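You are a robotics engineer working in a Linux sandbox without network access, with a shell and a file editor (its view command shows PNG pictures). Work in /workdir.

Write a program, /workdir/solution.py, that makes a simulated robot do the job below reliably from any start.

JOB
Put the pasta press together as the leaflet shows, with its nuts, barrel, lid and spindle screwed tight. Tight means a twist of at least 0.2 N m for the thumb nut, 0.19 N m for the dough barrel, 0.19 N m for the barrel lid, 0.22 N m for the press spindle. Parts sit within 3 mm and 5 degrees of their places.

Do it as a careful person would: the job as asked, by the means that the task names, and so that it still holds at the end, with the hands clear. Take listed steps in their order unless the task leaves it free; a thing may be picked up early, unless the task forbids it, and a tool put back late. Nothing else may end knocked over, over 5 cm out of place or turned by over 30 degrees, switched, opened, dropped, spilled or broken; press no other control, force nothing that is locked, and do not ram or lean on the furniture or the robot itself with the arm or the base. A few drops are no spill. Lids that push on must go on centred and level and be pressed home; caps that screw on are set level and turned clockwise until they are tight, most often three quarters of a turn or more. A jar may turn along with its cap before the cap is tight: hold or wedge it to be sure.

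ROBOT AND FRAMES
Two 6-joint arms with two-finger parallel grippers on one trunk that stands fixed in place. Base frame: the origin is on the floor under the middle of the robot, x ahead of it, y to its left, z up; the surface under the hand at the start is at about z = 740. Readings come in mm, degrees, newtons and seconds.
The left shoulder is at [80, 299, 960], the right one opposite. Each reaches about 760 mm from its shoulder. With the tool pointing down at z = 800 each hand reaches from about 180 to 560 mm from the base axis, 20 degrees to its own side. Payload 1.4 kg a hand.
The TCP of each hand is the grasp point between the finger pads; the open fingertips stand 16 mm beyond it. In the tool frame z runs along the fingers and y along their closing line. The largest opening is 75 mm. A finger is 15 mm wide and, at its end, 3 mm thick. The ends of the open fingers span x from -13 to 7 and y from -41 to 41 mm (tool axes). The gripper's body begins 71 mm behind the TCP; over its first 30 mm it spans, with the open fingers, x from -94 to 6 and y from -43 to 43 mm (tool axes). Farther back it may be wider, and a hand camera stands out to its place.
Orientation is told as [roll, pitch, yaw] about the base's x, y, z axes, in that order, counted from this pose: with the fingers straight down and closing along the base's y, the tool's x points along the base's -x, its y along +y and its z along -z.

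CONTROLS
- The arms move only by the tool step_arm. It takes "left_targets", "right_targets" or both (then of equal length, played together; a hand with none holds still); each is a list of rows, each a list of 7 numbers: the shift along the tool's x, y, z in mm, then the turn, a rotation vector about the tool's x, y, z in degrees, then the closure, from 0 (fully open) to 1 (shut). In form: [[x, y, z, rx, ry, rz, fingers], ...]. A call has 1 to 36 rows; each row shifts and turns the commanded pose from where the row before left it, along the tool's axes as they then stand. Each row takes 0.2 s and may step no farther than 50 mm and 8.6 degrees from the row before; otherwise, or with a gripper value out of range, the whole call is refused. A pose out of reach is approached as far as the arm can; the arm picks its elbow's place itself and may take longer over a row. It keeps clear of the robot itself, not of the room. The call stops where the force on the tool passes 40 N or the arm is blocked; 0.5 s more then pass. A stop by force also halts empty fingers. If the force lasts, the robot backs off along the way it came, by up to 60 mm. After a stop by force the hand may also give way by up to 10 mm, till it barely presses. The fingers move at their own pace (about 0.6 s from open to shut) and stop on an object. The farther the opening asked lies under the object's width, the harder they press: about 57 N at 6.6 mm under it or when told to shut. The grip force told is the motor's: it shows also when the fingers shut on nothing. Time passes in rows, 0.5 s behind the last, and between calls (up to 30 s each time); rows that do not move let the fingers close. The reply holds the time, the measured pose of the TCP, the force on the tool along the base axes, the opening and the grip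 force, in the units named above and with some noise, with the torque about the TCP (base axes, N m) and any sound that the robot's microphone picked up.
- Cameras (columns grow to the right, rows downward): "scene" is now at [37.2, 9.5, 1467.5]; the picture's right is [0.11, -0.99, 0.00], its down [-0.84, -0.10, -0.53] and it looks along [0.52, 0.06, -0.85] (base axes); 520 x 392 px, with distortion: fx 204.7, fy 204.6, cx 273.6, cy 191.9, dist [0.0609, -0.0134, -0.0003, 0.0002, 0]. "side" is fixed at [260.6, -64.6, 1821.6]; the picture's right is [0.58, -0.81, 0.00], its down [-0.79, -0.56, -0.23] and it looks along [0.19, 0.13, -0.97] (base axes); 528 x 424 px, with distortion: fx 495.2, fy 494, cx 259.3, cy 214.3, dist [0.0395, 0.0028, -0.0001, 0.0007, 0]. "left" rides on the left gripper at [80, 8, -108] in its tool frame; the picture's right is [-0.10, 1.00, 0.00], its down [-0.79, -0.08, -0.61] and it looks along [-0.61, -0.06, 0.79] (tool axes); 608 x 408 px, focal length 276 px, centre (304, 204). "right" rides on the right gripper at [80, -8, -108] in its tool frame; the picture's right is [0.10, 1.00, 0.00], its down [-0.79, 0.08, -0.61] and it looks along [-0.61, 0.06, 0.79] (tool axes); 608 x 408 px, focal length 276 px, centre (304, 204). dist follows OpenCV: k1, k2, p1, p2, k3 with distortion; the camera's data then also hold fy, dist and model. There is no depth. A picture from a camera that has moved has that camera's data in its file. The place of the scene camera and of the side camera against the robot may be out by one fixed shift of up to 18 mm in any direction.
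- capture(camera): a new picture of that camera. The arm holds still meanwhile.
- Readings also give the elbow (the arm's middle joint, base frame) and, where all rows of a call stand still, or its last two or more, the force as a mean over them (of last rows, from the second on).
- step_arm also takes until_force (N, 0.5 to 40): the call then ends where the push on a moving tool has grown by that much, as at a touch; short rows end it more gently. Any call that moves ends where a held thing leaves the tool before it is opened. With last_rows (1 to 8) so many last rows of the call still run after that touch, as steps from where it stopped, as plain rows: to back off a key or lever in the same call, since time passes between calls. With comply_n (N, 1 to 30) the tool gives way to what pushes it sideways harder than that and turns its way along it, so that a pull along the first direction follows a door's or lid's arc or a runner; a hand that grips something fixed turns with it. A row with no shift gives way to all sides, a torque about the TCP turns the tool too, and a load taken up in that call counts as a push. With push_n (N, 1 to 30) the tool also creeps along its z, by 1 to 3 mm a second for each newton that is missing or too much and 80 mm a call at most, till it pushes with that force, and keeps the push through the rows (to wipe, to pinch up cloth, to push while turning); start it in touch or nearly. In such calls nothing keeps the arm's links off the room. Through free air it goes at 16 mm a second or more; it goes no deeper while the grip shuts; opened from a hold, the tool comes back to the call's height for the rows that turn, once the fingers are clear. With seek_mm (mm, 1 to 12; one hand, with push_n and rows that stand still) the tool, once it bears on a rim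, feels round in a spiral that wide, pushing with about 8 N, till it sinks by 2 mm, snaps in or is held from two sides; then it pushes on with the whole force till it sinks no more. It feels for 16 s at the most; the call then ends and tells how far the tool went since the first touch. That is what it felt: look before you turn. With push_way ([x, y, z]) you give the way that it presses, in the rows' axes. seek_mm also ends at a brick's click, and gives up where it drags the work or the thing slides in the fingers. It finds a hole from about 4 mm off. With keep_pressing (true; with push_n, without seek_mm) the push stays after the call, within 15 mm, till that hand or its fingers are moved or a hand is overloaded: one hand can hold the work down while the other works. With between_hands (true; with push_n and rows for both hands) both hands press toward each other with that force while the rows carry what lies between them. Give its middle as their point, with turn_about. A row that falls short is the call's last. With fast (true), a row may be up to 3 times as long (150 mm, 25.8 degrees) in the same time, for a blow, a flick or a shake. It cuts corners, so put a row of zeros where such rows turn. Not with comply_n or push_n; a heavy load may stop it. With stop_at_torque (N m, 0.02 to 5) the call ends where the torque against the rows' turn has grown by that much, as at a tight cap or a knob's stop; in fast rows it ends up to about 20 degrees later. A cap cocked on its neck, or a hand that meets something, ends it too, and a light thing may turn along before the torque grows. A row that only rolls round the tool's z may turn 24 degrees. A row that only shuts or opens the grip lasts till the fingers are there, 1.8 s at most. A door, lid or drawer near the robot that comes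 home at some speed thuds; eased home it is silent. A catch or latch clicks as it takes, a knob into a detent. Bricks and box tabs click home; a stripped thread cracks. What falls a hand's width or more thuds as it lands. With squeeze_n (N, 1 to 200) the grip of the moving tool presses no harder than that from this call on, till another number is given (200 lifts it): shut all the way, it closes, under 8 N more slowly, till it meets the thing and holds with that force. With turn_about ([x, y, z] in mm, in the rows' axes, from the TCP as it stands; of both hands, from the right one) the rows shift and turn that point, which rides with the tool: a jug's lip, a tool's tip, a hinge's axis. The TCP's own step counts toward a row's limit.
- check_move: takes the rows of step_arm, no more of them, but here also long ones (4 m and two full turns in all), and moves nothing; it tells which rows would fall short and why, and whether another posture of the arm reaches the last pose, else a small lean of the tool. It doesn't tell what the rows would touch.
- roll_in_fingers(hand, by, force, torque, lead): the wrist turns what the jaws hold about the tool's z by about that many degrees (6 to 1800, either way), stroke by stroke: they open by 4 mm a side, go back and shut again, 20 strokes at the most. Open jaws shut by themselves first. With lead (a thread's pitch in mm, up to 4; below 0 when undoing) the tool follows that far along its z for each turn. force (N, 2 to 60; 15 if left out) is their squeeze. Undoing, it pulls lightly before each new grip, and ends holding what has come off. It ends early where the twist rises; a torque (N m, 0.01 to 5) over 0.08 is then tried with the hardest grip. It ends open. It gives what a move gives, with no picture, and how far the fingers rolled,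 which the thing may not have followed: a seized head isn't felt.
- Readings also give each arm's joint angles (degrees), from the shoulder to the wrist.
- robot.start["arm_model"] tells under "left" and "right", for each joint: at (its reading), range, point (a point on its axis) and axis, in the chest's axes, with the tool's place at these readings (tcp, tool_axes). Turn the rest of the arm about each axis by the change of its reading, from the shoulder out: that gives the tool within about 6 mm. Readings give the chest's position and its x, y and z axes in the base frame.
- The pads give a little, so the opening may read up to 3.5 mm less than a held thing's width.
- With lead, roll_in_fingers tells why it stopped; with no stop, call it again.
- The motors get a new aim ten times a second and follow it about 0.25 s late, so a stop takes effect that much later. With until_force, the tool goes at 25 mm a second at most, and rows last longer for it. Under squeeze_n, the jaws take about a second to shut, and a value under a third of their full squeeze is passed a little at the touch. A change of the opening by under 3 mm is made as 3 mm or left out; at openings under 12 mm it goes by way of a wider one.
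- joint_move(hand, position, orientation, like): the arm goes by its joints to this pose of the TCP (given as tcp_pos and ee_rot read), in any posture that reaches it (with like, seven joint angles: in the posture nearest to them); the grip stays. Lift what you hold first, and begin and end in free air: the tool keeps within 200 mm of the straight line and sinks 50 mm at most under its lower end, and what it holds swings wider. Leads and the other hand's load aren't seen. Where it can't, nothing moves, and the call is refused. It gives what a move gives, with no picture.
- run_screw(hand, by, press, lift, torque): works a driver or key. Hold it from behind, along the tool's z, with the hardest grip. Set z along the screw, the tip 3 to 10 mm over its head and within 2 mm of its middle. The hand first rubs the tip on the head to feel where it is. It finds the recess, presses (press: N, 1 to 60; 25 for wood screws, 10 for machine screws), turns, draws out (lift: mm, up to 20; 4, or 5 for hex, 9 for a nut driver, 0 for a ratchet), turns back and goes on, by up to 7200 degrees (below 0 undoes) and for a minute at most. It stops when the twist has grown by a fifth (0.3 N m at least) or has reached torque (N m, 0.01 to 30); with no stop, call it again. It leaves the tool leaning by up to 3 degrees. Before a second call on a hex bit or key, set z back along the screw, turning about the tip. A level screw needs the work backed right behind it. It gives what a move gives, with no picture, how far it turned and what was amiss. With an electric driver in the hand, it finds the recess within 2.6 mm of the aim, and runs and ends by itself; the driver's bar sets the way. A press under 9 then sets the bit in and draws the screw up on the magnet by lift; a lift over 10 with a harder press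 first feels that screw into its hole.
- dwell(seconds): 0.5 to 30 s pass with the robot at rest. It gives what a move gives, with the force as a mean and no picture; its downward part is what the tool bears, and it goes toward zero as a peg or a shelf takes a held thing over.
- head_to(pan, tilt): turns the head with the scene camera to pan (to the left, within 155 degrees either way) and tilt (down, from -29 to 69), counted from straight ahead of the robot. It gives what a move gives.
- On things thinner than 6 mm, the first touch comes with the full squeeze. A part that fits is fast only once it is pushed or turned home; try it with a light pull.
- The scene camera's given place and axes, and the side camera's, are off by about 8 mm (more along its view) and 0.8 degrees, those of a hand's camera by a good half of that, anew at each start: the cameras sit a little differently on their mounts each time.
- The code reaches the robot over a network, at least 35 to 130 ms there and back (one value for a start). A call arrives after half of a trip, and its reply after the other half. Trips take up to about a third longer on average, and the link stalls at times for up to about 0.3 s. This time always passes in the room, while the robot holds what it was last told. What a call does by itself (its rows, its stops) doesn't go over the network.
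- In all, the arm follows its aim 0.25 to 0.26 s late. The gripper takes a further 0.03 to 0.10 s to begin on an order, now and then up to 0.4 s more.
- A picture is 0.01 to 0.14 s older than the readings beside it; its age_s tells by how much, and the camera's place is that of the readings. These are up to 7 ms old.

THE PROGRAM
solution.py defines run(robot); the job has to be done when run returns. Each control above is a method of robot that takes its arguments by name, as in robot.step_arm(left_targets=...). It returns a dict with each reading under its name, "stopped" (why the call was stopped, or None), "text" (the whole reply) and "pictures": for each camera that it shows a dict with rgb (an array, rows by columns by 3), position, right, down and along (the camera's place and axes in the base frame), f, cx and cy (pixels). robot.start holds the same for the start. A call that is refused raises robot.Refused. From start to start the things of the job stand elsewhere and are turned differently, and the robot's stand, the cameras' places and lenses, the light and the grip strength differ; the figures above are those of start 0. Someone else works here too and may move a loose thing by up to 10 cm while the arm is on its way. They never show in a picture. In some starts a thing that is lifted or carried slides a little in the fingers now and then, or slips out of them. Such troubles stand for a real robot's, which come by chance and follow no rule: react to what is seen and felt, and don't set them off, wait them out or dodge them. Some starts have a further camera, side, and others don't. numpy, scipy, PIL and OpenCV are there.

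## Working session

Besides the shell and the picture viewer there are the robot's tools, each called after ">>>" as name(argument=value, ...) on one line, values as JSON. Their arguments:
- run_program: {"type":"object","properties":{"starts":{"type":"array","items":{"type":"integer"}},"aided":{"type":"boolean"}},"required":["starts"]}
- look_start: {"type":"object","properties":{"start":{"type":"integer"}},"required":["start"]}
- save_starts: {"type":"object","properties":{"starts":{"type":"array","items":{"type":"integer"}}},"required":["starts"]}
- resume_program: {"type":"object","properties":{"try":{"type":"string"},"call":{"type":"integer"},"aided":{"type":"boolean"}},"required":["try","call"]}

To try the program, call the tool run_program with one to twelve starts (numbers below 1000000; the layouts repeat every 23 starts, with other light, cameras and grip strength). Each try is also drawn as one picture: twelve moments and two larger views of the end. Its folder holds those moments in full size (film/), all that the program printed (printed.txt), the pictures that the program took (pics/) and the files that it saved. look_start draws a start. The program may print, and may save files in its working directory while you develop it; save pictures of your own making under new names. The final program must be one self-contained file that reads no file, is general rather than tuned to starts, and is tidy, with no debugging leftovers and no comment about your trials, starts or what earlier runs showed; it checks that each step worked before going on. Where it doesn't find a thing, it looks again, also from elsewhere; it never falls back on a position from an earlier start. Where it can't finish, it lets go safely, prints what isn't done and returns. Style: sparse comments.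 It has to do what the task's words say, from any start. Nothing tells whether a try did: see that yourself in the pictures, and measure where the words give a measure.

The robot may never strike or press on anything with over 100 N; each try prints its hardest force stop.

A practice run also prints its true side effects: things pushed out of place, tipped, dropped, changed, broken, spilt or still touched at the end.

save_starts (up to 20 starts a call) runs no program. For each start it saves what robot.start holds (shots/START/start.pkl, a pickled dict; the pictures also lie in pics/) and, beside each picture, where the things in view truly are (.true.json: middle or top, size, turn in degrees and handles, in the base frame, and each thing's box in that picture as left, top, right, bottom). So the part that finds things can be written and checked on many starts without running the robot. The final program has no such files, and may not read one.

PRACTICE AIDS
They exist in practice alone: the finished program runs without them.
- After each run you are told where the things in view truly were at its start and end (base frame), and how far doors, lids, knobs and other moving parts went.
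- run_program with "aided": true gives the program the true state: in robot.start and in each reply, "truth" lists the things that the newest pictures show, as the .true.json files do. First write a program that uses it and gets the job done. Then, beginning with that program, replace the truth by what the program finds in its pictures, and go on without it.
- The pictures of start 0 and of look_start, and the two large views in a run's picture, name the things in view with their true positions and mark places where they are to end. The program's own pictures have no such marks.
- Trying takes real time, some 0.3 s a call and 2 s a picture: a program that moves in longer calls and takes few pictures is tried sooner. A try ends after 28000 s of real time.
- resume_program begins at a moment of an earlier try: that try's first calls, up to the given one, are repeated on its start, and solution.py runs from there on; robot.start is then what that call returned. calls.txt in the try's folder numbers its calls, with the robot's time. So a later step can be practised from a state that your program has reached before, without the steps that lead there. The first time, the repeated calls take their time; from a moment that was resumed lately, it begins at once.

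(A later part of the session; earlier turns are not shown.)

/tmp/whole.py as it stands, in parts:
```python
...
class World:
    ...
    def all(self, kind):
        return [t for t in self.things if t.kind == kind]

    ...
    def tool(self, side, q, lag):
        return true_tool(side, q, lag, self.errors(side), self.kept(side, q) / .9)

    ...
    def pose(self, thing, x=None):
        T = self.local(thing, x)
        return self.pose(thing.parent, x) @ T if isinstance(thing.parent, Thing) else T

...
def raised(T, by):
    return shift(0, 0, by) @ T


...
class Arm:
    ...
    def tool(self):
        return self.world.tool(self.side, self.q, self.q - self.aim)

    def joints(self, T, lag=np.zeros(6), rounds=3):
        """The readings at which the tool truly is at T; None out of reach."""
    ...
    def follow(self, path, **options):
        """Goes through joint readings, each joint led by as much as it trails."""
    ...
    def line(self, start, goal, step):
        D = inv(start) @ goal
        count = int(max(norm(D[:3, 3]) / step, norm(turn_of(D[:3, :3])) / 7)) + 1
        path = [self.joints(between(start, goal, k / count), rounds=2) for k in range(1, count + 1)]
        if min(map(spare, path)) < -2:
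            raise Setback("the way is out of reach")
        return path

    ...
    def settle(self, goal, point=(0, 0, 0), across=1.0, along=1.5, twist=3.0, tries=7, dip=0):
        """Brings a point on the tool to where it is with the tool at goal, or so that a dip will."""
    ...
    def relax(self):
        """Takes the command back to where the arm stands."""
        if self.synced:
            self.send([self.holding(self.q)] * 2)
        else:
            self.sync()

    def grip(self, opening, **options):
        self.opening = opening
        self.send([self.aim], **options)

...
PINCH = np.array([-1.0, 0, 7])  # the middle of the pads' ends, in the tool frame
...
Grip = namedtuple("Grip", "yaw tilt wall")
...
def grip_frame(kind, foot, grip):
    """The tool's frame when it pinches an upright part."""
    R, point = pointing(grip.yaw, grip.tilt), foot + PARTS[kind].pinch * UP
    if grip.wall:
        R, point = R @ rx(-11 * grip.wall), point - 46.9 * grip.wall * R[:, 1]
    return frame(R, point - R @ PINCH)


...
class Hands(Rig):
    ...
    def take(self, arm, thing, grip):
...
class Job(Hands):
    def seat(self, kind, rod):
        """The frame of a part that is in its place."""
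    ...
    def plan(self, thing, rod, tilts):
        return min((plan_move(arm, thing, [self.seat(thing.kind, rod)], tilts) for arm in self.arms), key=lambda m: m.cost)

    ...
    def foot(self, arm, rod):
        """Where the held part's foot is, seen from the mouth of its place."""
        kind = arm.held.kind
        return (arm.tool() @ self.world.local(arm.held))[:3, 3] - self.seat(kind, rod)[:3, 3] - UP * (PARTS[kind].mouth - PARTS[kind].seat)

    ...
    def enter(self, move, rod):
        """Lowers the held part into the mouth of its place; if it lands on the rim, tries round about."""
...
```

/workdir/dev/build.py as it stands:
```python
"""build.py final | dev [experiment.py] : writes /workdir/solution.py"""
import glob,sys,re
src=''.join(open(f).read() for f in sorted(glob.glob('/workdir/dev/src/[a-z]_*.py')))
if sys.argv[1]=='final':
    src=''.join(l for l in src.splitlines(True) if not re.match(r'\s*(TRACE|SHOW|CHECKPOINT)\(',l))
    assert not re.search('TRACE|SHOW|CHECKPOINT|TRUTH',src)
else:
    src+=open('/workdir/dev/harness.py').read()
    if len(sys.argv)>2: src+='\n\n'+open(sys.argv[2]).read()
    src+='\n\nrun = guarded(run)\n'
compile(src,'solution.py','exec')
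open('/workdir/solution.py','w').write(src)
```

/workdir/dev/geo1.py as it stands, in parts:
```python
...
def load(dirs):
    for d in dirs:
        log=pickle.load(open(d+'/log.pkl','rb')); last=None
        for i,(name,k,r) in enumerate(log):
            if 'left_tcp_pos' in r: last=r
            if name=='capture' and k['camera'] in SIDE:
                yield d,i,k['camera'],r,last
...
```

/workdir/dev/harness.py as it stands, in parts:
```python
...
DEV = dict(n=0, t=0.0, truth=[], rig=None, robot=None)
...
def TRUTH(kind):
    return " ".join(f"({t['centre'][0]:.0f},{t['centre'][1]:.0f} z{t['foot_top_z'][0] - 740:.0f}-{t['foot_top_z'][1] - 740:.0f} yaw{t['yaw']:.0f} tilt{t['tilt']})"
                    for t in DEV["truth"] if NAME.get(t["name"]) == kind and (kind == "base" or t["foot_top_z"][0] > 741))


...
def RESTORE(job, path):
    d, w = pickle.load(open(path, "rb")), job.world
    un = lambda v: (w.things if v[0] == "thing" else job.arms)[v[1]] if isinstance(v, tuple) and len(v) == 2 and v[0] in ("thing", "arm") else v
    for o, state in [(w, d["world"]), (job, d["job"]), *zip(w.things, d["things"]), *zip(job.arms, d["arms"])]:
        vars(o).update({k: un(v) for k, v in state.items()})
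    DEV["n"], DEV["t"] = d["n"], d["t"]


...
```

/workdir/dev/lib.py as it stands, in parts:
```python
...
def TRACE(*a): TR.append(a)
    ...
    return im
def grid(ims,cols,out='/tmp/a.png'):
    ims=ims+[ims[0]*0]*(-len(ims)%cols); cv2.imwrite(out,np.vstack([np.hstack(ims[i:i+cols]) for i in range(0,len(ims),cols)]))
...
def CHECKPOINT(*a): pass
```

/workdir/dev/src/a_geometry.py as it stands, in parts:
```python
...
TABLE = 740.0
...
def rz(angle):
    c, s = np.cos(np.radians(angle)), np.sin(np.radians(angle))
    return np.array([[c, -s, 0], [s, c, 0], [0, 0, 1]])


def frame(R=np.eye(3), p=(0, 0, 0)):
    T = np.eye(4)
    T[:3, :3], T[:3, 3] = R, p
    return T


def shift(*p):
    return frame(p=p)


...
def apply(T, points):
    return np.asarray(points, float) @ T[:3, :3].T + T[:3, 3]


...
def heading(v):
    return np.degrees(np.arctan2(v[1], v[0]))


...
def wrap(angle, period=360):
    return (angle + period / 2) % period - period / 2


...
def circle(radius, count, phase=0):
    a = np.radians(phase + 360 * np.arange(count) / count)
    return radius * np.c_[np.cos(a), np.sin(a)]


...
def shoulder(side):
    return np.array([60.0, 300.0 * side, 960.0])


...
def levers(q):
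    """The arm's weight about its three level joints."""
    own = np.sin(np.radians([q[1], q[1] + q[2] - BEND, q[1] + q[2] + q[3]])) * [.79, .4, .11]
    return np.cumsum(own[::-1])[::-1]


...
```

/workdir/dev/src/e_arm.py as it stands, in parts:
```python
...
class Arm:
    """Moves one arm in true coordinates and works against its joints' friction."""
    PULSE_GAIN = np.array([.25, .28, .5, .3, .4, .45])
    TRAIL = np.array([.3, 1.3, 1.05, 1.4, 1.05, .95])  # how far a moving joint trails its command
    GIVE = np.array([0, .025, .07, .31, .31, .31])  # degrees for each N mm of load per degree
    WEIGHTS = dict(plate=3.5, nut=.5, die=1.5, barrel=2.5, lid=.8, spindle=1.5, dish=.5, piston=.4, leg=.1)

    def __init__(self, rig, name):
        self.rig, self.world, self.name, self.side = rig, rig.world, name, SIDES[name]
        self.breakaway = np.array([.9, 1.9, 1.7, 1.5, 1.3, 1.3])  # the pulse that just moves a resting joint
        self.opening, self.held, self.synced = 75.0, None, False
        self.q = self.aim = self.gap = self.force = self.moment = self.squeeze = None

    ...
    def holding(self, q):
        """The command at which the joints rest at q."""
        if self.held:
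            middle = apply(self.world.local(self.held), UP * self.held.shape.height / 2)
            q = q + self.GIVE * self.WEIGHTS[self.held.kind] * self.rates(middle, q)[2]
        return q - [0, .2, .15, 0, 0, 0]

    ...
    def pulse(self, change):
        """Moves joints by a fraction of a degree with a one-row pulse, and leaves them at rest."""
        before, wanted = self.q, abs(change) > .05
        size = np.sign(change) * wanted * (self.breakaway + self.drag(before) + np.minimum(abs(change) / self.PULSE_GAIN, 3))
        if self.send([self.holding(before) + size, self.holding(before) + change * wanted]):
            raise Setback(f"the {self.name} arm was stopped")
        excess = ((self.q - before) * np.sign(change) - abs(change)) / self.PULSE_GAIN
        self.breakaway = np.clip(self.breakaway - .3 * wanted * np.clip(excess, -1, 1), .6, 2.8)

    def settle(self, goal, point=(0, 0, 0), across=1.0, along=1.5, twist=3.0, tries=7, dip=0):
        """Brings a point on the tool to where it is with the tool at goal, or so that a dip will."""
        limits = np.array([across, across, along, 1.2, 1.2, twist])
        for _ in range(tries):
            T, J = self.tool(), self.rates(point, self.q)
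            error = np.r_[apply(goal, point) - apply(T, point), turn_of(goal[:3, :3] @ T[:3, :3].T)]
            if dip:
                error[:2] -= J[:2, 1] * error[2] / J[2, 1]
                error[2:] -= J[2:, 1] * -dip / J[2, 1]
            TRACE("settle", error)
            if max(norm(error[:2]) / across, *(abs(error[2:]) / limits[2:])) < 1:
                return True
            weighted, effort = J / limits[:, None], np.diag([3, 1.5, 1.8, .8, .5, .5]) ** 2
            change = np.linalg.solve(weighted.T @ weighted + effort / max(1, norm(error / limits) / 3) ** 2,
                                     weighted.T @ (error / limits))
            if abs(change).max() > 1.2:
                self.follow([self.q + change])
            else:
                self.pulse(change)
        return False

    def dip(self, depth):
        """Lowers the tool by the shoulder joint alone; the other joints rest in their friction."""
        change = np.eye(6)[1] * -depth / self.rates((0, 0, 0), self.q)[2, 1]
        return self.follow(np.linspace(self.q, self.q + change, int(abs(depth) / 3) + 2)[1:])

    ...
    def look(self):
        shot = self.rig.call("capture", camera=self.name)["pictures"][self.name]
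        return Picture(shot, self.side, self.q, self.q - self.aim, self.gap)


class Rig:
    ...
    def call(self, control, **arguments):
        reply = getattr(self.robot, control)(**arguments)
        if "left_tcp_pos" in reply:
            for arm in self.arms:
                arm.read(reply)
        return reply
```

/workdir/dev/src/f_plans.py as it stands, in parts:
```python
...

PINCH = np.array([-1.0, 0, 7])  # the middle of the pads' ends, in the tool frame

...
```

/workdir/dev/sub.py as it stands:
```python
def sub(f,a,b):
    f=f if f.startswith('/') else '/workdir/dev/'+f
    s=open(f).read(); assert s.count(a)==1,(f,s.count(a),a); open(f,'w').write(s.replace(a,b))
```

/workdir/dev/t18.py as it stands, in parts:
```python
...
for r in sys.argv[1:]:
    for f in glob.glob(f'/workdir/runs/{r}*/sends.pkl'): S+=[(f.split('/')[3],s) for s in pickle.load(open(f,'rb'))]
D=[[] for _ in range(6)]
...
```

```bash
cd /workdir/runs/021_start5; cat > /workdir/dev/sends.py <<'EOF'
import pickle,numpy as np,sys,glob
np.set_printoptions(precision=2,suppress=True,linewidth=200)
for s in pickle.load(open(glob.glob(f'/workdir/runs/{sys.argv[1]}*')[0]+'/sends.pkl','rb')):
    if int(sys.argv[2])<=s[2]<=int(sys.argv[3]): print(s[0],s[2],len(s[5]),'q',s[6],'moved',s[6]-s[3],'lag0',s[4]-s[3],'lag',s[5][-1]-s[6])
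EOF
python /workdir/dev/sends.py 021 252 267;  python /workdir/dev/sends.py 021 273 278
```

```text
follow 252 14 q [  2.6   59.23  56.37  43.54 -20.95 -40.67] moved [-54.04  28.5  -32.62  -7.97 -20.96 -48.52] lag0 [ 0.39 -1.36 -1.99  2.08  0.17  0.81] lag [-0.06  1.14  0.93 -2.08 -0.88 -0.39]
follow 254 3 q [  3.48  63.29  53.47  41.59 -20.42 -39.54] moved [ 0.88  4.06 -2.89 -1.95  0.53  1.13] lag0 [-0.06  1.14  0.93 -2.08 -0.88 -0.39] lag [ 0.35  1.66 -1.57 -1.57  0.88  1.08]
pulse 256 2 q [  3.58  63.06  53.21  40.83 -20.87 -39.46] moved [ 0.1  -0.23 -0.26 -0.76 -0.45  0.08] lag0 [ 0.35  1.66 -1.57 -1.57  0.88  1.08] lag [ 0.03  0.03  0.06  0.44 -0.04 -0.16]
pulse 257 2 q [  3.61  63.87  53.91  41.98 -20.62 -39.46] moved [0.03 0.81 0.7  1.15 0.25 0.  ] lag0 [ 0.03  0.03  0.06  0.44 -0.04 -0.16] lag [-0.03 -0.8  -0.72 -0.74 -0.09  0.08]
pulse 258 2 q [  3.58  61.73  53.62  40.13 -20.78 -39.81] moved [-0.02 -2.14 -0.3  -1.84 -0.16 -0.36] lag0 [-0.03 -0.8  -0.72 -0.74 -0.09  0.08] lag [ 0.02  1.27 -0.23  0.97  0.08  0.26]
pulse 259 2 q [  3.71  64.06  55.4   41.07 -20.44 -39.17] moved [0.13 2.34 1.78 0.93 0.34 0.65] lag0 [ 0.02  1.27 -0.23  0.97  0.08  0.26] lag [-0.07 -1.36 -1.5  -0.28 -0.08 -0.11]
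follow 260 2 q [  3.51  62.78  54.76  39.77 -20.49 -38.9 ] moved [-0.2  -1.29 -0.64 -1.29 -0.05  0.27] lag0 [-0.07 -1.36 -1.5  -0.28 -0.08 -0.11] lag [-0.17 -2.15 -1.32 -1.02  0.06  0.92]
follow 261 5 q [  4.45  68.03  49.42  40.46 -20.27 -38.03] moved [ 0.93  5.26 -5.34  0.69  0.22  0.87] lag0 [-0.17 -2.15 -1.32 -1.02  0.06  0.92] lag [ 0.46  2.56 -2.92  1.82  1.19  0.59]
pulse 262 2 q [  4.68  67.8   49.69  39.52 -20.47 -38.13] moved [ 0.24 -0.24  0.27 -0.94 -0.2  -0.1 ] lag0 [ 0.46  2.56 -2.92  1.82  1.19  0.59] lag [-0.07  0.26 -0.52  0.13 -0.03 -0.11]
pulse 263 2 q [  4.61  67.79  49.69  39.49 -20.1  -38.09] moved [-0.07 -0.   -0.   -0.03  0.37  0.04] lag0 [-0.07  0.26 -0.52  0.13 -0.03 -0.11] lag [ 0.02  0.04 -0.15 -0.24  0.19  0.05]
pulse 264 2 q [  4.59  67.9   49.46  39.5  -20.13 -38.15] moved [-0.02  0.1  -0.22  0.01 -0.03 -0.07] lag0 [ 0.02  0.04 -0.15 -0.24  0.19  0.05] lag [ 0.02 -0.06  0.07 -0.27  0.17  0.17]
pulse 265 2 q [  4.58  67.87  49.64  39.32 -20.09 -38.07] moved [-0.01 -0.03  0.18 -0.18  0.03  0.08] lag0 [ 0.02 -0.06  0.07 -0.27  0.17  0.17] lag [ 0.01  0.06 -0.33  0.06  0.07  0.03]
pulse 266 2 q [  4.58  68.04  49.67  39.27 -20.11 -38.12] moved [ 0.    0.17  0.02 -0.04 -0.02 -0.05] lag0 [ 0.01  0.06 -0.33  0.06  0.07  0.03] lag [-0.   -0.17 -0.17 -0.05  0.07  0.17]
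follow 273 3 q [ 51.37  10.92 120.81  21.05   9.12  15.84] moved [-0.14  1.02  1.85 -3.6   0.73  0.66] lag0 [ 0.15 -1.77 -0.42 -3.25  1.64  1.3 ] lag [-0.24  0.97 -0.11 -3.32  1.06  0.88]
pulse 275 2 q [ 51.47  12.28 121.34  19.55   9.06  15.98] moved [ 0.1   1.36  0.54 -1.5  -0.06  0.15] lag0 [-0.24  0.97 -0.11 -3.32  1.06  0.88] lag [-0.1  -1.45 -1.86 -0.96  0.33 -0.15]
pulse 276 2 q [ 51.44  10.67 121.31  19.92   9.04  15.5 ] moved [-0.03 -1.61 -0.03  0.37 -0.02 -0.48] lag0 [-0.1  -1.45 -1.86 -0.96  0.33 -0.15] lag [ 0.03  0.17 -1.37 -1.31  0.34  0.28]
pulse 277 2 q [ 51.47  11.56 121.43  19.5    8.88  15.79] moved [ 0.03  0.89  0.12 -0.42 -0.15  0.29] lag0 [ 0.03  0.17 -1.37 -1.31  0.34  0.28] lag [-0.03 -1.07 -1.47 -1.62  0.3  -0.05]
```

```bash
cd /workdir/dev; cat > t20.py <<'EOF'
from lib import *
S=[]
for r in sys.argv[1:]:
    for f in glob.glob(f'/workdir/runs/{r}*/sends.pkl'): S+=[(f.split('/')[3],s) for s in pickle.load(open(f,'rb'))]
im=np.full((800,1500,3),255,np.uint8)
rows=[]
for run,s in S:
    if s[0]!='pulse' or (len(s)>7 and s[7] =='plate'): continue
    size=s[5][0]-s[3]+[0,.2,.15,0,0,0]; mv=s[6]-s[3]; rest=s[5][1]-s[3]+[0,.2,.15,0,0,0]
    rows.append((size,mv,rest,levers(s[3])[0],s[4]-s[3]))
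size,mv,rest,lev,lag0=(np.array([r[k] for r in rows]) for k in range(5)); print(len(size))
np.savez('/tmp/pulses.npz',size=size,mv=mv,rest=rest,lev=lev,lag0=lag0)
for j in range(6):
    ox,oy=(j%3)*500+20,(j//3)*400+340
    for k in range(6): cv2.line(im,(ox+k*80,oy),(ox+k*80,oy-320),(220,220,220)); cv2.line(im,(ox,oy-k*60),(ox+470,oy-k*60),(220,220,220))
    cv2.putText(im,f'J{j+1}',(ox,oy-300),0,.7,(0,0,0))
    for a,b,l in zip(size[:,j],mv[:,j],lev):
        c=int(np.clip((l-.5)/.7,0,1)*255)
        if abs(a)>.3: cv2.circle(im,(int(ox+abs(a)*80),int(oy-np.sign(a)*b*120)),3,(255-c,0,c),-1 if a>0 else 1)
cv2.imwrite('/tmp/a.png',im)
EOF
python t20.py 010 011 012 013 014 015 016 017 018 019 021
```

```text
296
```

View /tmp/a.png

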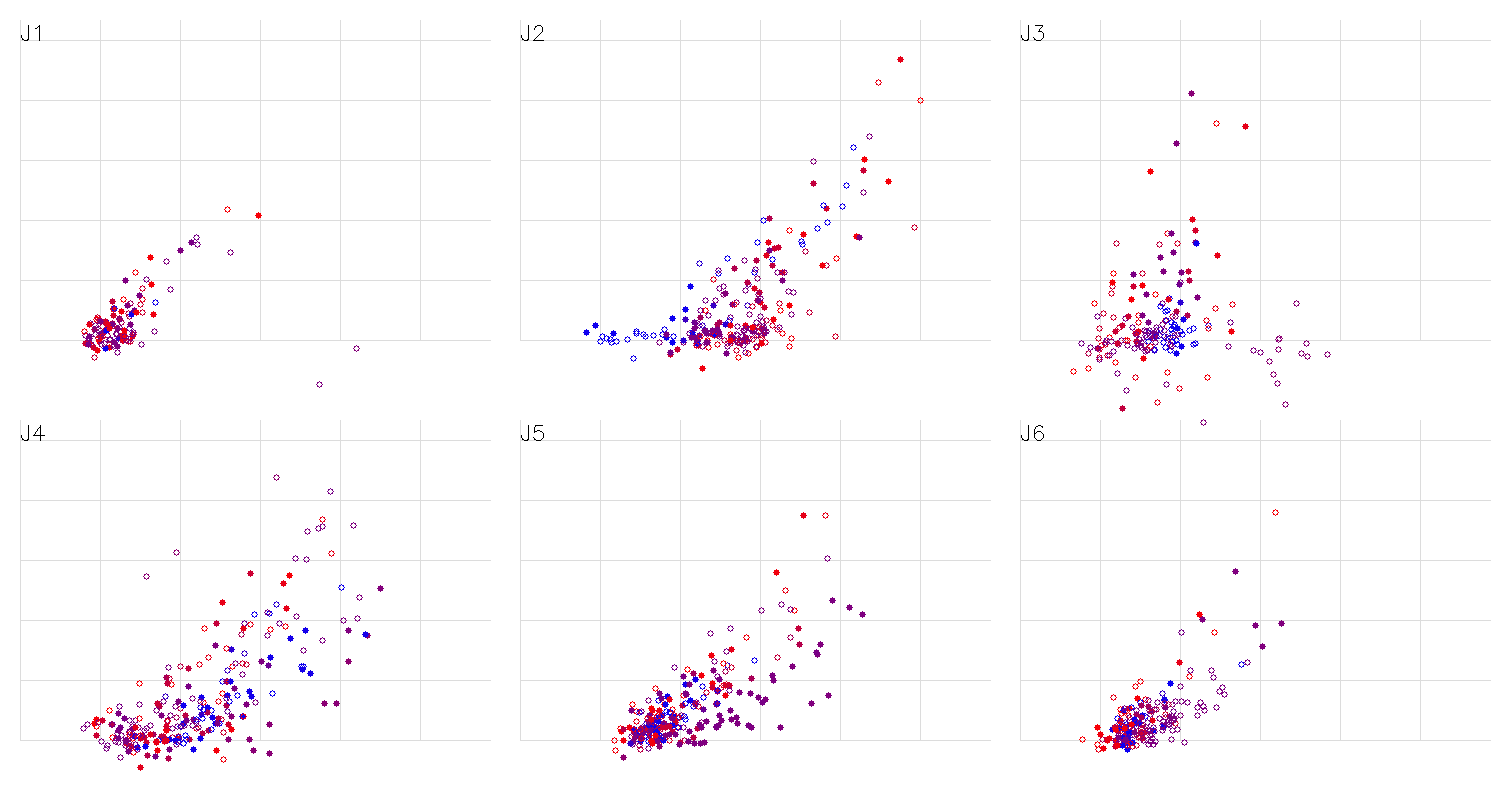

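```bash
cd /workdir/dev; cat > t21.py <<'EOF'
import numpy as np
from scipy.optimize import least_squares
np.set_printoptions(precision=2,suppress=True,linewidth=200)
d=np.load('/tmp/pulses.npz'); size,mv,rest,lev,lag0=(d[k] for k in('size','mv','rest','lev','lag0'))
def dead(u,b,w=.25): return np.sign(u)*w*np.logaddexp(0,(abs(u)-b)/w)
for j in range(6):
    others={1:[2,3],2:[1,3],3:[1,2]}.get(j,[])
    for full in (0,1):
        def model(p):
            u=size[:,j]+p[3]
            if full:
                u=u+p[4]*lag0[:,j]
                for i,k in enumerate(others): u=u+p[5+i]*mv[:,k]
            return p[0]*dead(u,p[1]+p[2]*(lev-.7))
        r=least_squares(lambda p:np.r_[model(p)-mv[:,j],.01*p],[.6,1.5,0,0,0,0,0],loss='soft_l1',f_scale=.2)
        e=model(r.x)-mv[:,j]; print(j+1,'gain,b,lev,bias,lag0,cross',r.x,'sd',e.std().round(3),'mad',np.median(abs(e)).round(3),'raw',mv[:,j].std().round(2))
EOF
python t21.py
```

```text
1 gain,b,lev,bias,lag0,cross [ 0.74  1.29 -0.12  0.04  0.    0.    0.  ] sd 0.101 mad 0.057 raw 0.19
1 gain,b,lev,bias,lag0,cross [ 0.68  1.5  -0.31  0.03  0.62  0.    0.  ] sd 0.098 mad 0.056 raw 0.19
2 gain,b,lev,bias,lag0,cross [0.92 2.56 1.07 0.21 0.   0.   0.  ] sd 0.205 mad 0.077 raw 0.45
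2 gain,b,lev,bias,lag0,cross [ 0.95  2.49  1.66  0.22  0.15 -0.13  0.28] sd 0.171 mad 0.069 raw 0.45
3 gain,b,lev,bias,lag0,cross [ 0.76  3.56 -0.83  2.02  0.    0.    0.  ] sd 0.275 mad 0.08 raw 0.34
3 gain,b,lev,bias,lag0,cross [ 0.69  3.69 -0.86  2.18 -0.08  0.02  0.41] sd 0.267 mad 0.078 raw 0.34
4 gain,b,lev,bias,lag0,cross [ 0.59  2.06 -0.65 -0.23  0.    0.    0.  ] sd 0.312 mad 0.114 raw 0.59
4 gain,b,lev,bias,lag0,cross [ 0.64  2.04 -0.6  -0.14  0.09  0.47 -0.52] sd 0.279 mad 0.113 raw 0.59
5 gain,b,lev,bias,lag0,cross [ 0.5   1.84 -0.53 -0.22  0.    0.    0.  ] sd 0.174 mad 0.092 raw 0.39
5 gain,b,lev,bias,lag0,cross [ 0.51  1.84 -0.52 -0.22 -0.02  0.    0.  ] sd 0.174 mad 0.09 raw 0.39
6 gain,b,lev,bias,lag0,cross [ 0.62  1.63 -0.66  0.11  0.    0.    0.  ] sd 0.128 mad 0.064 raw 0.26
6 gain,b,lev,bias,lag0,cross [ 0.62  1.63 -0.66  0.11 -0.04  0.    0.  ] sd 0.128 mad 0.062 raw 0.26
```

```bash
cd /workdir/dev; cat > e.py <<'EOF'
from sub import sub
sub('src/e_arm.py','np.array([.25, .28, .5, .3, .4, .45])','np.array([.6, .75, .6, .55, .45, .5])')
sub('src/e_arm.py','np.array([.9, 1.9, 1.7, 1.5, 1.3, 1.3])','np.array([1.05, 2.3, 1.7, 1.8, 1.55, 1.4])')
sub('src/e_arm.py','''        excess = ((self.q - before) * np.sign(change) - abs(change)) / self.PULSE_GAIN
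        self.breakaway = np.clip(self.breakaway - .3 * wanted * np.clip(excess, -1, 1), .6, 2.8)
''','''        excess = ((self.q - before) * np.sign(change) - abs(change)) / (abs(change) + .25)
        self.breakaway = np.clip(self.breakaway - .3 * wanted * np.clip(excess, -1, 1), .8, 3)
''')
sub('src/e_arm.py','if abs(change).max() > 1.2:','if abs(change).max() > 1.5:')
sub('src/e_arm.py','[0, .2, .15, 0, 0, 0]','[0, .3, .15, 0, 0, 0]')
sub('src/f_plans.py','PINCH = np.array([-1.0, 0, 7])','PINCH = np.array([0.0, 0, 7])')
EOF
python e.py; cat > exp/x4.py <<'EOF'
def state(job, arm, thing, rod, label):
    TRACE(label, "foot", job.foot(arm, rod) if arm.held else None, "q", arm.q, "lag", arm.aim - arm.q, "F", arm.force, "M", arm.moment, "gap", arm.gap)


def run(robot):
    job = Job(robot)
    RESTORE(job, "/workdir/runs/021_start5/ck_0287.pkl")
    w = job.world
    for a in job.arms: a.breakaway = np.array([1.05, 2.3, 1.7, 1.8, 1.55, 1.4])
    nut = min(w.all("nut"), key=lambda t: norm(w.pose(t)[:2, 3] - [380, -206]))
    rod = 1
    move = job.plan(nut, rod, (0,))
    TRACE(move)
    arm = move.arm
    job.take(arm, nut, move.take)
    CHECKPOINT(job, "held")
    try:
        job.enter(move, rod)
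    except Setback as e:
        TRACE(e)
    state(job, arm, nut, rod, "entered")
    arm.dip(10)
    state(job, arm, nut, rod, "pressed")
    job.look(arm)
    TRACE(TRUTH("nut"))
    CHECKPOINT(job, "entered")
    for k in range(4):
        job.call("roll_in_fingers", hand=arm.name, by=360, force=15, torque=.3, lead=2)
        arm.aim = arm.q
        state(job, arm, nut, rod, "rolled")
        arm.look()
        TRACE(TRUTH("nut"), TRUTH("base"))
EOF
python build.py dev exp/x4.py
```

```text
(no output)
```

>>> resume_program(try="021_start5", call=287, aided=true)

```text
start 5: the program ran to its end; ended at 549 s after 33 calls; force stops 0; side effects: pp plate is still touched; pp nut1 is still touched; picture: runs/022_start5/film.png
truly, at the start (base frame, mm): pasta press base middle [520.0, -18.0, 787.0], turned -89.0 degrees; pasta dish middle [522.0, 347.0, 753.0], turned 10.0 degrees; three-armed plate middle [646.0, -216.0, 749.0], turned -86.0 degrees; wooden leg middle [345.0, -135.0, 770.0], turned -58.0 degrees; wooden leg middle [495.0, -211.0, 770.0], turned -118.0 degrees; wooden leg middle [537.0, -143.0, 770.0], turned -24.0 degrees; pasta die middle [408.0, 126.0, 749.0], turned 35.0 degrees; dough piston middle [658.0, 56.0, 761.0], turned 170.0 degrees; dough barrel middle [528.0, 226.0, 778.0], turned -5.0 degrees; barrel lid middle [661.0, 302.0, 751.0], turned 166.0 degrees; press spindle middle [388.0, -368.0, 767.0], turned 114.0 degrees; thumb nut middle [421.0, -464.0, 747.0], turned -34.0 degrees; thumb nut middle [380.0, -206.0, 747.0], turned -32.0 degrees; thumb nut middle [439.0, -169.0, 747.0], turned 22.0 degrees; spindle holder middle [525.0, -365.0, 755.0], turned -90.0 degrees; small reamer cone middle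 [565.0, -545.0, 760.0], turned -90.0 degrees
truly, at the end (base frame, mm): pasta press base middle [300.0, -16.0, 787.0], turned 20.0 degrees; pasta dish middle [300.0, -16.0, 767.0], turned -33.0 degrees; three-armed plate middle [316.0, -19.0, 823.0], turned -100.0 degrees; wooden leg middle [365.0, -28.0, 784.0], turned -44.0 degrees; wooden leg middle [257.0, -68.0, 784.0], turned -92.0 degrees; wooden leg middle [277.0, 45.0, 784.0], turned 4.0 degrees; pasta die middle [408.0, 126.0, 749.0], turned 35.0 degrees; dough piston middle [658.0, 56.0, 761.0], turned 170.0 degrees; dough barrel middle [528.0, 226.0, 778.0], turned -5.0 degrees; barrel lid middle [661.0, 302.0, 751.0], turned 166.0 degrees; press spindle middle [388.0, -368.0, 767.0], turned 114.0 degrees; thumb nut middle [421.0, -464.0, 747.0], turned -34.0 degrees; thumb nut middle [365.0, -28.0, 836.0], turned -95.0 degrees; thumb nut middle [439.0, -169.0, 747.0], turned 22.0 degrees; spindle holder middle [525.0, -365.0, 755.0], turned -90.0 degrees
```

```bash
cd /workdir/runs/022_start5; cut -c1-420 out.txt
```

```text
375s #287 Move(cost=0.3570195303536454, arm=<<run_path>.Arm object at 0x7f7ef0385bd0>, take=Grip(yaw=16.41396134747456, tilt=0, wall=0), put=Grip(yaw=5.907296633395902, tilt=0, wall=0), target=array([[ -0.77,  -0.64,  -0.  , 363.47],
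       [  0.64,  -0.77,  -0.  , -27.64],
       [ -0.  ,  -0.  ,   1.  , 822.59],
       [  0.  ,   0.  ,   0.  ,   1.  ]]))
378s #289 look base:0.85 dish:0.92 leg:0.96 plate:1.00 nut:0.80 nut:0.65 spindle:0.66 holder:0.77
380s #291 look base:0.82 dish:0.96 leg:0.94 nut:0.86 nut:0.63 holder:0.83
380s #291 settle [-0.52  3.92 -0.49  0.1   0.2   0.3 ]
381s #292 settle [-1.07 -0.58  0.08 -1.11  0.27  0.76]
382s #293 settle [-0.14  1.92 -1.34 -0.2   0.28 -0.26]
383s #294 settle [ 0.33 -0.47  1.07 -0.37  0.26 -0.3 ]
383s #295 look base:0.84 leg:0.89 nut:0.84 nut:0.60 holder:0.92
383s #295 settle [ 0.11 -0.71  0.94 -0.33  0.33 -0.41]
383s #295 take nut pinch at [ 0.09 -0.71  6.06] lean [0.23 0.4  0.41]
385s #296 gap 25.7 59.0
386s #298 look base:0.86 dish:0.96 leg:0.95 nut:0.83 nut*:0.57 holder:0.80
386s #298 held 0.57 [ 0.21  0.02 19.45] [0.4  0.22 0.45 0.86 0.64 1.53]
386s #298 CHECKPOINT held
389s #300 look base:0.90 dish:0.85 leg:1.00 plate:0.89 nut:0.83 nut*:0.58 die:0.97
389s #300 held 0.58 [-0.    0.01 19.75] [0.37 0.17 0.45 0.69 0.58 1.56]
390s #302 look base:0.84 dish:0.90 leg:1.00 plate:0.86 nut:0.79 nut*:0.68 die:0.95
390s #302 held 0.68 [-0.13  0.04 19.96] [0.35 0.15 0.42 0.6  0.55 1.59]
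390s #302 settle [ 3.8   0.95 -2.25  0.13 -0.09 -0.2 ]
392s #303 settle [-3.99  3.23 -1.04 -0.04  0.83  0.49]
393s #304 settle [ 1.81 -4.22 -1.23 -0.61  0.37  0.93]
394s #305 settle [-1.69  0.6  -1.11 -0.06  0.84  0.55]
395s #306 settle [-0.95 -0.12 -1.23 -0.21  0.62  0.66]
396s #307 settle [-0.55 -0.66 -1.24 -0.21  0.62  0.74]
396s #308 look base:0.93 dish:0.89 leg:1.00 plate:0.91 nut:0.80 nut*:0.62 die:0.96
396s #308 held 0.62 [-0.21  0.07 20.05] [0.36 0.14 0.43 0.56 0.57 1.61]
396s #308 settle [-0.44 -1.15 -1.13 -0.22  0.78  0.73]
397s #309 settle [-0.88 -0.01 -0.75 -0.23  0.76  0.56]
399s #310 peck nut [2.25 1.06 5.75] [-0.78 -0.05 -2.56] lean 0.45 [-0.1   2.02 -0.43  0.16 -0.13 -0.09]
399s #310 entered foot [-0.78 -0.05 -2.56] q [37.7  43.24 73.82 63.89 -1.35 29.7 ] lag [-0.1   2.02 -0.43  0.16 -0.13 -0.09] F [-0.2 -0.9  3.3] M [-0.03  0.09  0.  ] gap 25.7
400s #311 pressed foot [-0.19 -0.16 -3.85] q [37.71 43.3  74.01 63.56 -1.3  29.71] lag [-0.    2.62 -0.46  0.46 -0.12 -0.01] F [ 1.2 -0.5  2.8] M [-0.07  0.04  0.01] gap 25.7
400s #312 look base:0.85 dish:0.91 leg:1.00 plate:0.90 nut:0.85 nut*:0.67 die:0.97
400s #312 (364,-28 z93-108 yaw-43 tilt1)
400s #312 CHECKPOINT entered
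471s #313 TEXT fingers rolled: 63.0 | strokes: 4
471s #313 rolled foot [  0.95  -0.85 -19.52] q [ 34.83  34.45  93.05  56.31  -2.9  116.39] lag [0. 0. 0. 0. 0. 0.] F [-0.7  0.4  2.1] M [-0.02  0.08  0.1 ] gap 74.5
471s #314 (365,-28 z89-103 yaw-96 tilt0) (300,-16 z0-95 yaw20 tilt0)
500s #315 STOPPED roll_in_fingers the arm has no room for the strokes
500s #315 TEXT fingers rolled: 3.0 | strokes: 3 | stopped: the arm has no room for the strokes
500s #315 rolled foot [ -0.14   0.93 -17.39] q [ 34.81  35.31  91.17  58.44  -3.58 116.51] lag [0. 0. 0. 0. 0. 0.] F [2.7 2.  0.5] M [-0.09  0.01  0.15] gap 26.5
500s #316 (365,-28 z89-103 yaw-95 tilt0) (300,-16 z0-95 yaw20 tilt0)
525s #317 STOPPED roll_in_fingers the arm has no room for the strokes
525s #317 TEXT fingers rolled: 3.0 | strokes: 3 | stopped: the arm has no room for the strokes
525s #317 rolled foot [ -0.14   1.87 -17.2 ] q [ 34.74  35.74  90.47  59.07  -3.99 116.49] lag [0. 0. 0. 0. 0. 0.] F [3.  2.1 1.8] M [-0.12  0.    0.13] gap 26.5
525s #318 (365,-28 z89-103 yaw-95 tilt0) (300,-16 z0-95 yaw20 tilt0)
549s #319 STOPPED roll_in_fingers the arm has no room for the strokes
549s #319 TEXT fingers rolled: 3.0 | strokes: 3 | stopped: the arm has no room for the strokes
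549s #319 rolled foot [ -0.52   3.23 -17.89] q [ 34.58  36.5   89.5   59.9   -4.75 116.43] lag [0. 0. 0. 0. 0. 0.] F [4.  3.2 1. ] M [-0.14 -0.02  0.09] gap 26.5
549s #320 (365,-28 z89-103 yaw-95 tilt0) (300,-16 z0-95 yaw20 tilt0)
549s #320 END cpu 1
```

```bash
cd /workdir/dev; cat > exp/x7.py <<'EOF'
def state(job, arm, label, axis):
    TRACE(label, "pinch", apply(arm.tool(), PINCH) - [*axis, TABLE], "J6", arm.q[5], "lag", arm.aim - arm.q, "F", arm.force, "M", arm.moment, "gap", arm.gap, arm.squeeze)


def spun(T, axis, angle):
    return shift(*axis, 0) @ frame(rz(-angle)) @ shift(*-axis, 0) @ T


def run(robot):
    job = Job(robot)
    RESTORE(job, "/workdir/runs/022_start5/ck_0312.pkl")
    w = job.world
    arm = job.arms[1]
    nut = arm.held
    axis = job.seat("nut", 1)[:2, 3]
    for k in range(6):
        T0 = arm.tool()
        total = 100 - arm.q[5]
        arm.grip(0, squeeze_n=15)
        for a0 in np.arange(0, total - 10, 50):
            a1 = min(a0 + 50, total)
            drop = arm.tool()[2, 3] - T0[2, 3] - 3
            arm.follow([arm.joints(raised(spun(T0, axis, a), drop)) for a in np.linspace(a0, a1, 8)[1:]])
            state(job, arm, f"turn {a1:.0f}", axis)
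            arm.look()
            TRACE("      ", TRUTH("nut"))
        if k == 0:
            TRACE([t for t in DEV["truth"] if t["name"] == "thumb nut"])
        arm.held = None
        arm.relax()
        arm.grip(42)
        z = [t["foot_top_z"][0] for t in DEV["truth"] if t["name"] == "thumb nut" and t["foot_top_z"][0] > 750][0]
        yaw = heading(axis - shoulder(-1)[:2])
        G = lambda d: grip_frame("nut", np.r_[axis, z + 1], Grip(yaw + d, 0, 0))
        now = wrap(heading(-arm.tool()[:, 0]) - yaw)
        arm.follow([arm.joints(G(d)) for d in np.linspace(now, 92, 27)[1:]])
        state(job, arm, "back", axis)
        arm.settle(G(92), PINCH, across=1.5, along=1.5, twist=8)
        arm.look()
        TRACE("      ", TRUTH("nut"))
EOF
python build.py dev exp/x7.py
```

```text
(no output)
```

>>> resume_program(try="022_start5", call=312, aided=true)

```text
start 5: the program ran to its end; ended at 550 s after 103 calls; force stops 0; side effects: none; picture: runs/023_start5/film.png
truly, at the start (base frame, mm): pasta press base middle [520.0, -18.0, 787.0], turned -89.0 degrees; pasta dish middle [522.0, 347.0, 753.0], turned 10.0 degrees; three-armed plate middle [646.0, -216.0, 749.0], turned -86.0 degrees; wooden leg middle [345.0, -135.0, 770.0], turned -58.0 degrees; wooden leg middle [495.0, -211.0, 770.0], turned -118.0 degrees; wooden leg middle [537.0, -143.0, 770.0], turned -24.0 degrees; pasta die middle [408.0, 126.0, 749.0], turned 35.0 degrees; dough piston middle [658.0, 56.0, 761.0], turned 170.0 degrees; dough barrel middle [528.0, 226.0, 778.0], turned -5.0 degrees; barrel lid middle [661.0, 302.0, 751.0], turned 166.0 degrees; press spindle middle [388.0, -368.0, 767.0], turned 114.0 degrees; thumb nut middle [421.0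, -464.0, 747.0], turned -34.0 degrees; thumb nut middle [380.0, -206.0, 747.0], turned -32.0 degrees; thumb nut middle [439.0, -169.0, 747.0], turned 22.0 degrees; spindle holder middle [525.0, -365.0, 755.0], turned -90.0 degrees; small reamer cone middle [565.0, -545.0, 760.0], turned -90.0 degrees
truly, at the end (base frame, mm): pasta press base middle [300.0, -16.0, 787.0], turned 20.0 degrees; pasta dish middle [300.0, -16.0, 767.0], turned -33.0 degrees; three-armed plate middle [316.0, -20.0, 823.0], turned -100.0 degrees; wooden leg middle [365.0, -28.0, 784.0], turned -44.0 degrees; wooden leg middle [257.0, -68.0, 784.0], turned -92.0 degrees; wooden leg middle [277.0, 45.0, 784.0], turned 4.0 degrees; pasta die middle [408.0, 126.0, 749.0], turned 35.0 degrees; dough piston middle [658.0, 56.0, 761.0], turned 170.0 degrees; dough barrel middle [528.0, 226.0, 778.0], turned -5.0 degrees; barrel lid middle [661.0, 302.0, 751.0], turned 166.0 degrees; press spindle middle [388.0, -368.0, 767.0], turned 114.0 degrees; thumb nut middle [421.0, -464.0, 747.0], turned -34.0 degrees; thumb nut middle [365.0, -28.0, 833.0], turned 52.0 degrees; thumb nut middle [439.0, -169.0, 747.0], turned 22.0 degrees; spindle holder middle [525.0, -365.0, 755.0], turned -90.0 degrees
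```

```bash
cd /workdir/runs/023_start5; grep -v settle out.txt | cut -c1-620 | sed 's/  */ /g'
```

```text
404s #314 turn 50 pinch [ 0.3 0.92 101.44] J6 76.68 lag [-0.41 -1.76 0.61 -0.73 0.26 1.48] F [ 6.8 3.9 -1.3] M [ 0.16 -0.06 0.09] gap 25.7 17.7
404s #315 (365,-27 z89-103 yaw-90 tilt0)
406s #316 turn 70 pinch [ 0.47 0.66 101.13] J6 97.12 lag [ 0.2 -1.2 0.49 -0.94 -1.13 1.39] F [ 8.1 5.2 -0.1] M [-0.2 0.01 0.15] gap 25.7 17.4
406s #317 (365,-28 z89-103 yaw-109 tilt0)
406s #317 [{'name': 'thumb nut', 'centre': [421.0, -464.0, 747.0], 'size': [27.0, 26.0, 14.0], 'yaw': -34.0, 'tilt': 0, 'foot_top_z': [740.0, 754.0]}, {'name': 'thumb nut', 'centre': [365.0, -28.0, 836.0], 'size': [27.0, 26.0, 14.0], 'yaw': -109.0, 'tilt': 0, 'foot_top_z': [829.0, 843.0]}, {'name': 'thumb nut', 'centre': [439.0, -169.0, 747.0], 'size': [27.0, 26.0, 14.0], 'yaw': 22.0, 'tilt': 0, 'foot_top_z': [740.0, 754.0]}]
415s #320 back pinch [ -0.43 -3.21 102.05] J6 -89.57 lag [ 0.4 -1.49 0.33 -1.21 -0.83 -1.15] F [ 6.3 4.8 -1.5] M [-0.16 -0.01 -0.08] gap 41.7 0.0
423s #328 (365,-28 z89-103 yaw-110 tilt0)
427s #330 turn 50 pinch [ -0.02 -1.15 104.55] J6 -45.05 lag [-0.27 1.91 -1.82 1.67 0.38 1.53] F [-7.5 -6.3 -0.2] M [0.07 0.11 0.09] gap 25.7 8.3
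427s #331 (365,-28 z89-103 yaw-160 tilt0)
430s #332 turn 100 pinch [ -0.7 -0.68 104.61] J6 0.64 lag [-0.36 2.02 -1.82 1.54 0.29 1.47] F [-8.1 -7.4 -0.1] M [ 0.2 -0.02 0.11] gap 25.4 16.6
430s #333 (365,-27 z89-103 yaw150 tilt0)
432s #334 turn 150 pinch [ 0.4 0.33 104.13] J6 45.85 lag [-0.25 -1.17 0.49 -1.04 -1.09 1.74] F [7.6 4.8 1.5] M [ 0.07 -0.15 0.11] gap 25.4 15.6
432s #335 (365,-27 z89-103 yaw99 tilt0)
435s #336 turn 193 pinch [ 0.53 0.7 104. ] J6 87.1 lag [-0.3 -1. 0.47 -1. -1.18 1.38] F [8.6 5. 0.6] M [-0.19 0.04 0.1 ] gap 25.4 15.0
435s #337 (365,-28 z89-103 yaw55 tilt0)
443s #340 back pinch [ 0.81 -3.45 102.81] J6 -89.56 lag [ 0.42 -1.51 0.48 -1.25 0.67 -1.16] F [ 8.3 6.8 -0.4] M [-0.04 0.15 -0.08] gap 42.1 0.0
448s #346 (365,-28 z89-103 yaw55 tilt0)
453s #348 turn 50 pinch [ -0.08 0.22 102.99] J6 -43.59 lag [-0.27 1.96 -1.78 1.89 0.58 1.56] F [-7.6 -7.6 -0.1] M [0.09 0.15 0.11] gap 25.4 12.3
453s #349 (365,-28 z88-102 yaw13 tilt0)
455s #350 turn 100 pinch [ 0.13 0.22 103.01] J6 2.1 lag [-0.23 2.22 -2.1 2.08 -1.24 1.42] F [-8.8 -8.3 -0.6] M [ 0.06 -0.07 0.06] gap 25.4 12.4
455s #351 (365,-28 z88-102 yaw-37 tilt0)
458s #352 turn 150 pinch [ 2.12 -0.24 102.29] J6 47.54 lag [-0.18 -1.1 0.39 -0.81 -1.46 1.6 ] F [8.5 4.5 1.1] M [-0.05 -0.19 0.08] gap 25.4 11.6
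458s #353 (365,-28 z88-102 yaw-87 tilt0)
461s #354 turn 191 pinch [ 1.35 -0.61 102.17] J6 86.78 lag [-0.21 -1.07 0.62 -1.25 -1.41 1.77] F [8.1 5.4 0.6] M [-0.06 -0.05 0.1 ] gap 25.4 12.2
461s #355 (365,-27 z88-102 yaw-127 tilt0)
469s #358 back pinch [ 0.73 -2.46 101.91] J6 -89.67 lag [ 0.41 -1.6 0.7 -1.37 -0.93 -1.06] F [ 7. 6.1 -0.4] M [-0.15 0.01 -0.04] gap 42.1 0.1
471s #361 (365,-28 z88-102 yaw-127 tilt0)
476s #363 turn 50 pinch [ 0.21 2.55 101.57] J6 -43.19 lag [-0.34 1.97 -1.74 1.93 -0.05 1.85] F [-7.7 -6.1 0.6] M [-0.13 0.18 0.13] gap 25.0 15.0
476s #364 (365,-28 z88-102 yaw-167 tilt0)
478s #365 turn 100 pinch [ 2.84 0.56 101.41] J6 2.63 lag [-0.16 -1.01 0.26 2.11 -0.24 1.52] F [11.7 8.5 1. ] M [-0.07 0.14 0.12] gap 25.0 15.2
478s #366 (365,-28 z88-102 yaw142 tilt0)
481s #367 turn 150 pinch [ 4.48 -1.43 101.1 ] J6 48.16 lag [-0. -0.94 0.23 -0.43 -1.18 1.79] F [7.7 4.7 0.8] M [ 0.05 -0.11 0.11] gap 25.0 14.8
481s #368 (365,-28 z87-101 yaw93 tilt0)
484s #369 turn 190 pinch [ 3.05 -3.01 100.74] J6 86.79 lag [ 0.05 -0.99 0.4 -0.87 -1.12 1.84] F [6.8 4.5 0.5] M [-0.01 -0.22 0.11] gap 25.0 14.8
484s #370 (365,-28 z87-101 yaw53 tilt0)
492s #373 back pinch [ 0.92 -2.8 100.19] J6 -89.86 lag [ 0.49 -1.62 0.57 -1.24 -0.84 -0.86] F [ 6.9 6.6 -0.8] M [-0.12 0.04 -0.07] gap 42.1 0.0
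495s #377 (365,-28 z87-101 yaw53 tilt0)
500s #379 turn 50 pinch [-0.09 0.27 99.81] J6 -44.22 lag [-0.25 2.33 -2.4 2.49 0.64 1.65] F [-6.9 -7.3 -0.2] M [0.01 0.16 0.11] gap 26.1 16.2
500s #380 (365,-28 z87-101 yaw6 tilt0)
502s #381 turn 100 pinch [ 0.98 -0.13 99.62] J6 1.61 lag [-0.16 1.78 -1.42 1.52 0.55 1.45] F [-7.7 -6.2 -0.1] M [0.23 0.04 0.09] gap 25.7 15.0
502s #382 (365,-28 z87-101 yaw-43 tilt0)
505s #383 turn 150 pinch [ 2.11 -0.38 99.17] J6 46.87 lag [-0.13 -0.98 0.23 -0.7 -1.28 1.82] F [8.3 4.4 2.3] M [ 0.02 -0.12 0.14] gap 25.4 13.0
505s #384 (365,-27 z87-101 yaw-87 tilt0)
507s #385 turn 192 pinch [ 1.42 -0.83 99.12] J6 87.17 lag [-0.23 -0.8 0.19 -0.88 -1.5 1.49] F [7.5 5. 1.8] M [-0.18 -0.01 0.12] gap 25.4 11.4
507s #386 (365,-28 z87-101 yaw-128 tilt0)
516s #389 back pinch [ 0.35 -2.03 100.28] J6 -89.84 lag [ 0.38 -1.54 0.47 -1.11 -0.84 -0.89] F [ 7.6 7.5 -0.1] M [-0.17 0.05 -0.08] gap 42.1 0.1
521s #395 (365,-28 z87-101 yaw-128 tilt0)
526s #397 turn 50 pinch [ -0.39 -0.09 101.16] J6 -44.76 lag [-0.36 1.88 -1.74 1.82 0.43 1.65] F [-6.3 -5.8 -0.7] M [-0.02 0.16 0.04] gap 26.1 10.0
526s #398 (365,-28 z86-100 yaw-176 tilt0)
528s #399 turn 100 pinch [ -0.15 -0.27 101.23] J6 1.01 lag [-0.2 2.16 -1.99 1.95 -1.2 1.52] F [-7.5 -7.6 -0.1] M [ 0.07 -0.09 0.11] gap 26.1 10.6
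528s #400 (365,-28 z86-100 yaw135 tilt0)
531s #401 turn 150 pinch [ 1.22 0.17 100.91] J6 46.61 lag [-0.19 -0.66 -0.27 -0.24 -1.35 1.56] F [7.5 6.3 1.3] M [-0.04 -0.13 0.09] gap 26.1 9.2
531s #402 (365,-28 z86-100 yaw87 tilt0)
534s #403 turn 192 pinch [ 0.66 0.16 99.15] J6 87.4 lag [-0.25 -0.94 0.02 -0.59 -1.34 1.3 ] F [7.7 4.8 0.2] M [-0.11 -0.03 0.09] gap 25.4 14.2
534s #404 (365,-28 z86-100 yaw52 tilt0)
542s #407 back pinch [-0.35 -3.04 98.64] J6 -89.76 lag [ 0.39 -1.45 0.17 -1. -0.84 -0.97] F [ 7.7 7. -1. ] M [-0.12 0.03 -0.06] gap 42.5 0.0
550s #415 (365,-28 z86-100 yaw52 tilt0)
550s #415 END cpu 1
```

```bash
cd /workdir/runs/023_start5; ls -la --time-style=full-iso st | sed -n '4,5p;$p'; ls -la --time-style=full-iso . | tail -12; ls -la --time-style=full-iso /workdir/solution.py; tail -2 calls.txt
```

```text
-rw-r--r-- 1 agent agent 343309 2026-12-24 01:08:18.317563387 +0000 0315.pkl
-rw-r--r-- 1 agent agent 343484 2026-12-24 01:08:25.346559515 +0000 0317.pkl
-rw-r--r-- 1 agent agent 325651 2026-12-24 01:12:27.151054096 +0000 0415.pkl
drwxr-xr-x  6 agent agent    4096 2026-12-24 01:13:01.721732545 +0000 .
drwxr-xr-x 45 agent agent    4096 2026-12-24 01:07:35.545718788 +0000 ..
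-rw-r--r--  1 agent agent    8447 1970-01-01 00:00:00.000000000 +0000 calls.txt
drwxr-xr-x  2 agent agent    4096 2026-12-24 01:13:01.705732545 +0000 film
-rw-r--r--  1 agent agent 1012008 1970-01-01 00:00:00.000000000 +0000 film.png
-rw-r--r--  1 agent agent    7822 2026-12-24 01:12:27.153698138 +0000 out.txt
drwxr-xr-x  2 agent agent    4096 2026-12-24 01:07:36.373718823 +0000 ov
drwxr-xr-x  2 agent agent    4096 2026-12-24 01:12:27.126802199 +0000 pics
-rw-r--r--  1 agent agent       0 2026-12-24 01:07:36.044847161 +0000 printed.txt
-rw-r--r--  1 agent agent   43223 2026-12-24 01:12:27.153698138 +0000 sends.pkl
-rw-r--r--  1 agent agent   78469 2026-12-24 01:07:35.552126419 +0000 solution.py
drwxr-xr-x  2 agent agent    4096 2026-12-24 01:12:27.145731087 +0000 st
-rw-r--r-- 1 agent agent 78469 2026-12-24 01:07:23.045421673 +0000 /workdir/solution.py
414 549.7 s step_arm
415 549.9 s capture
```

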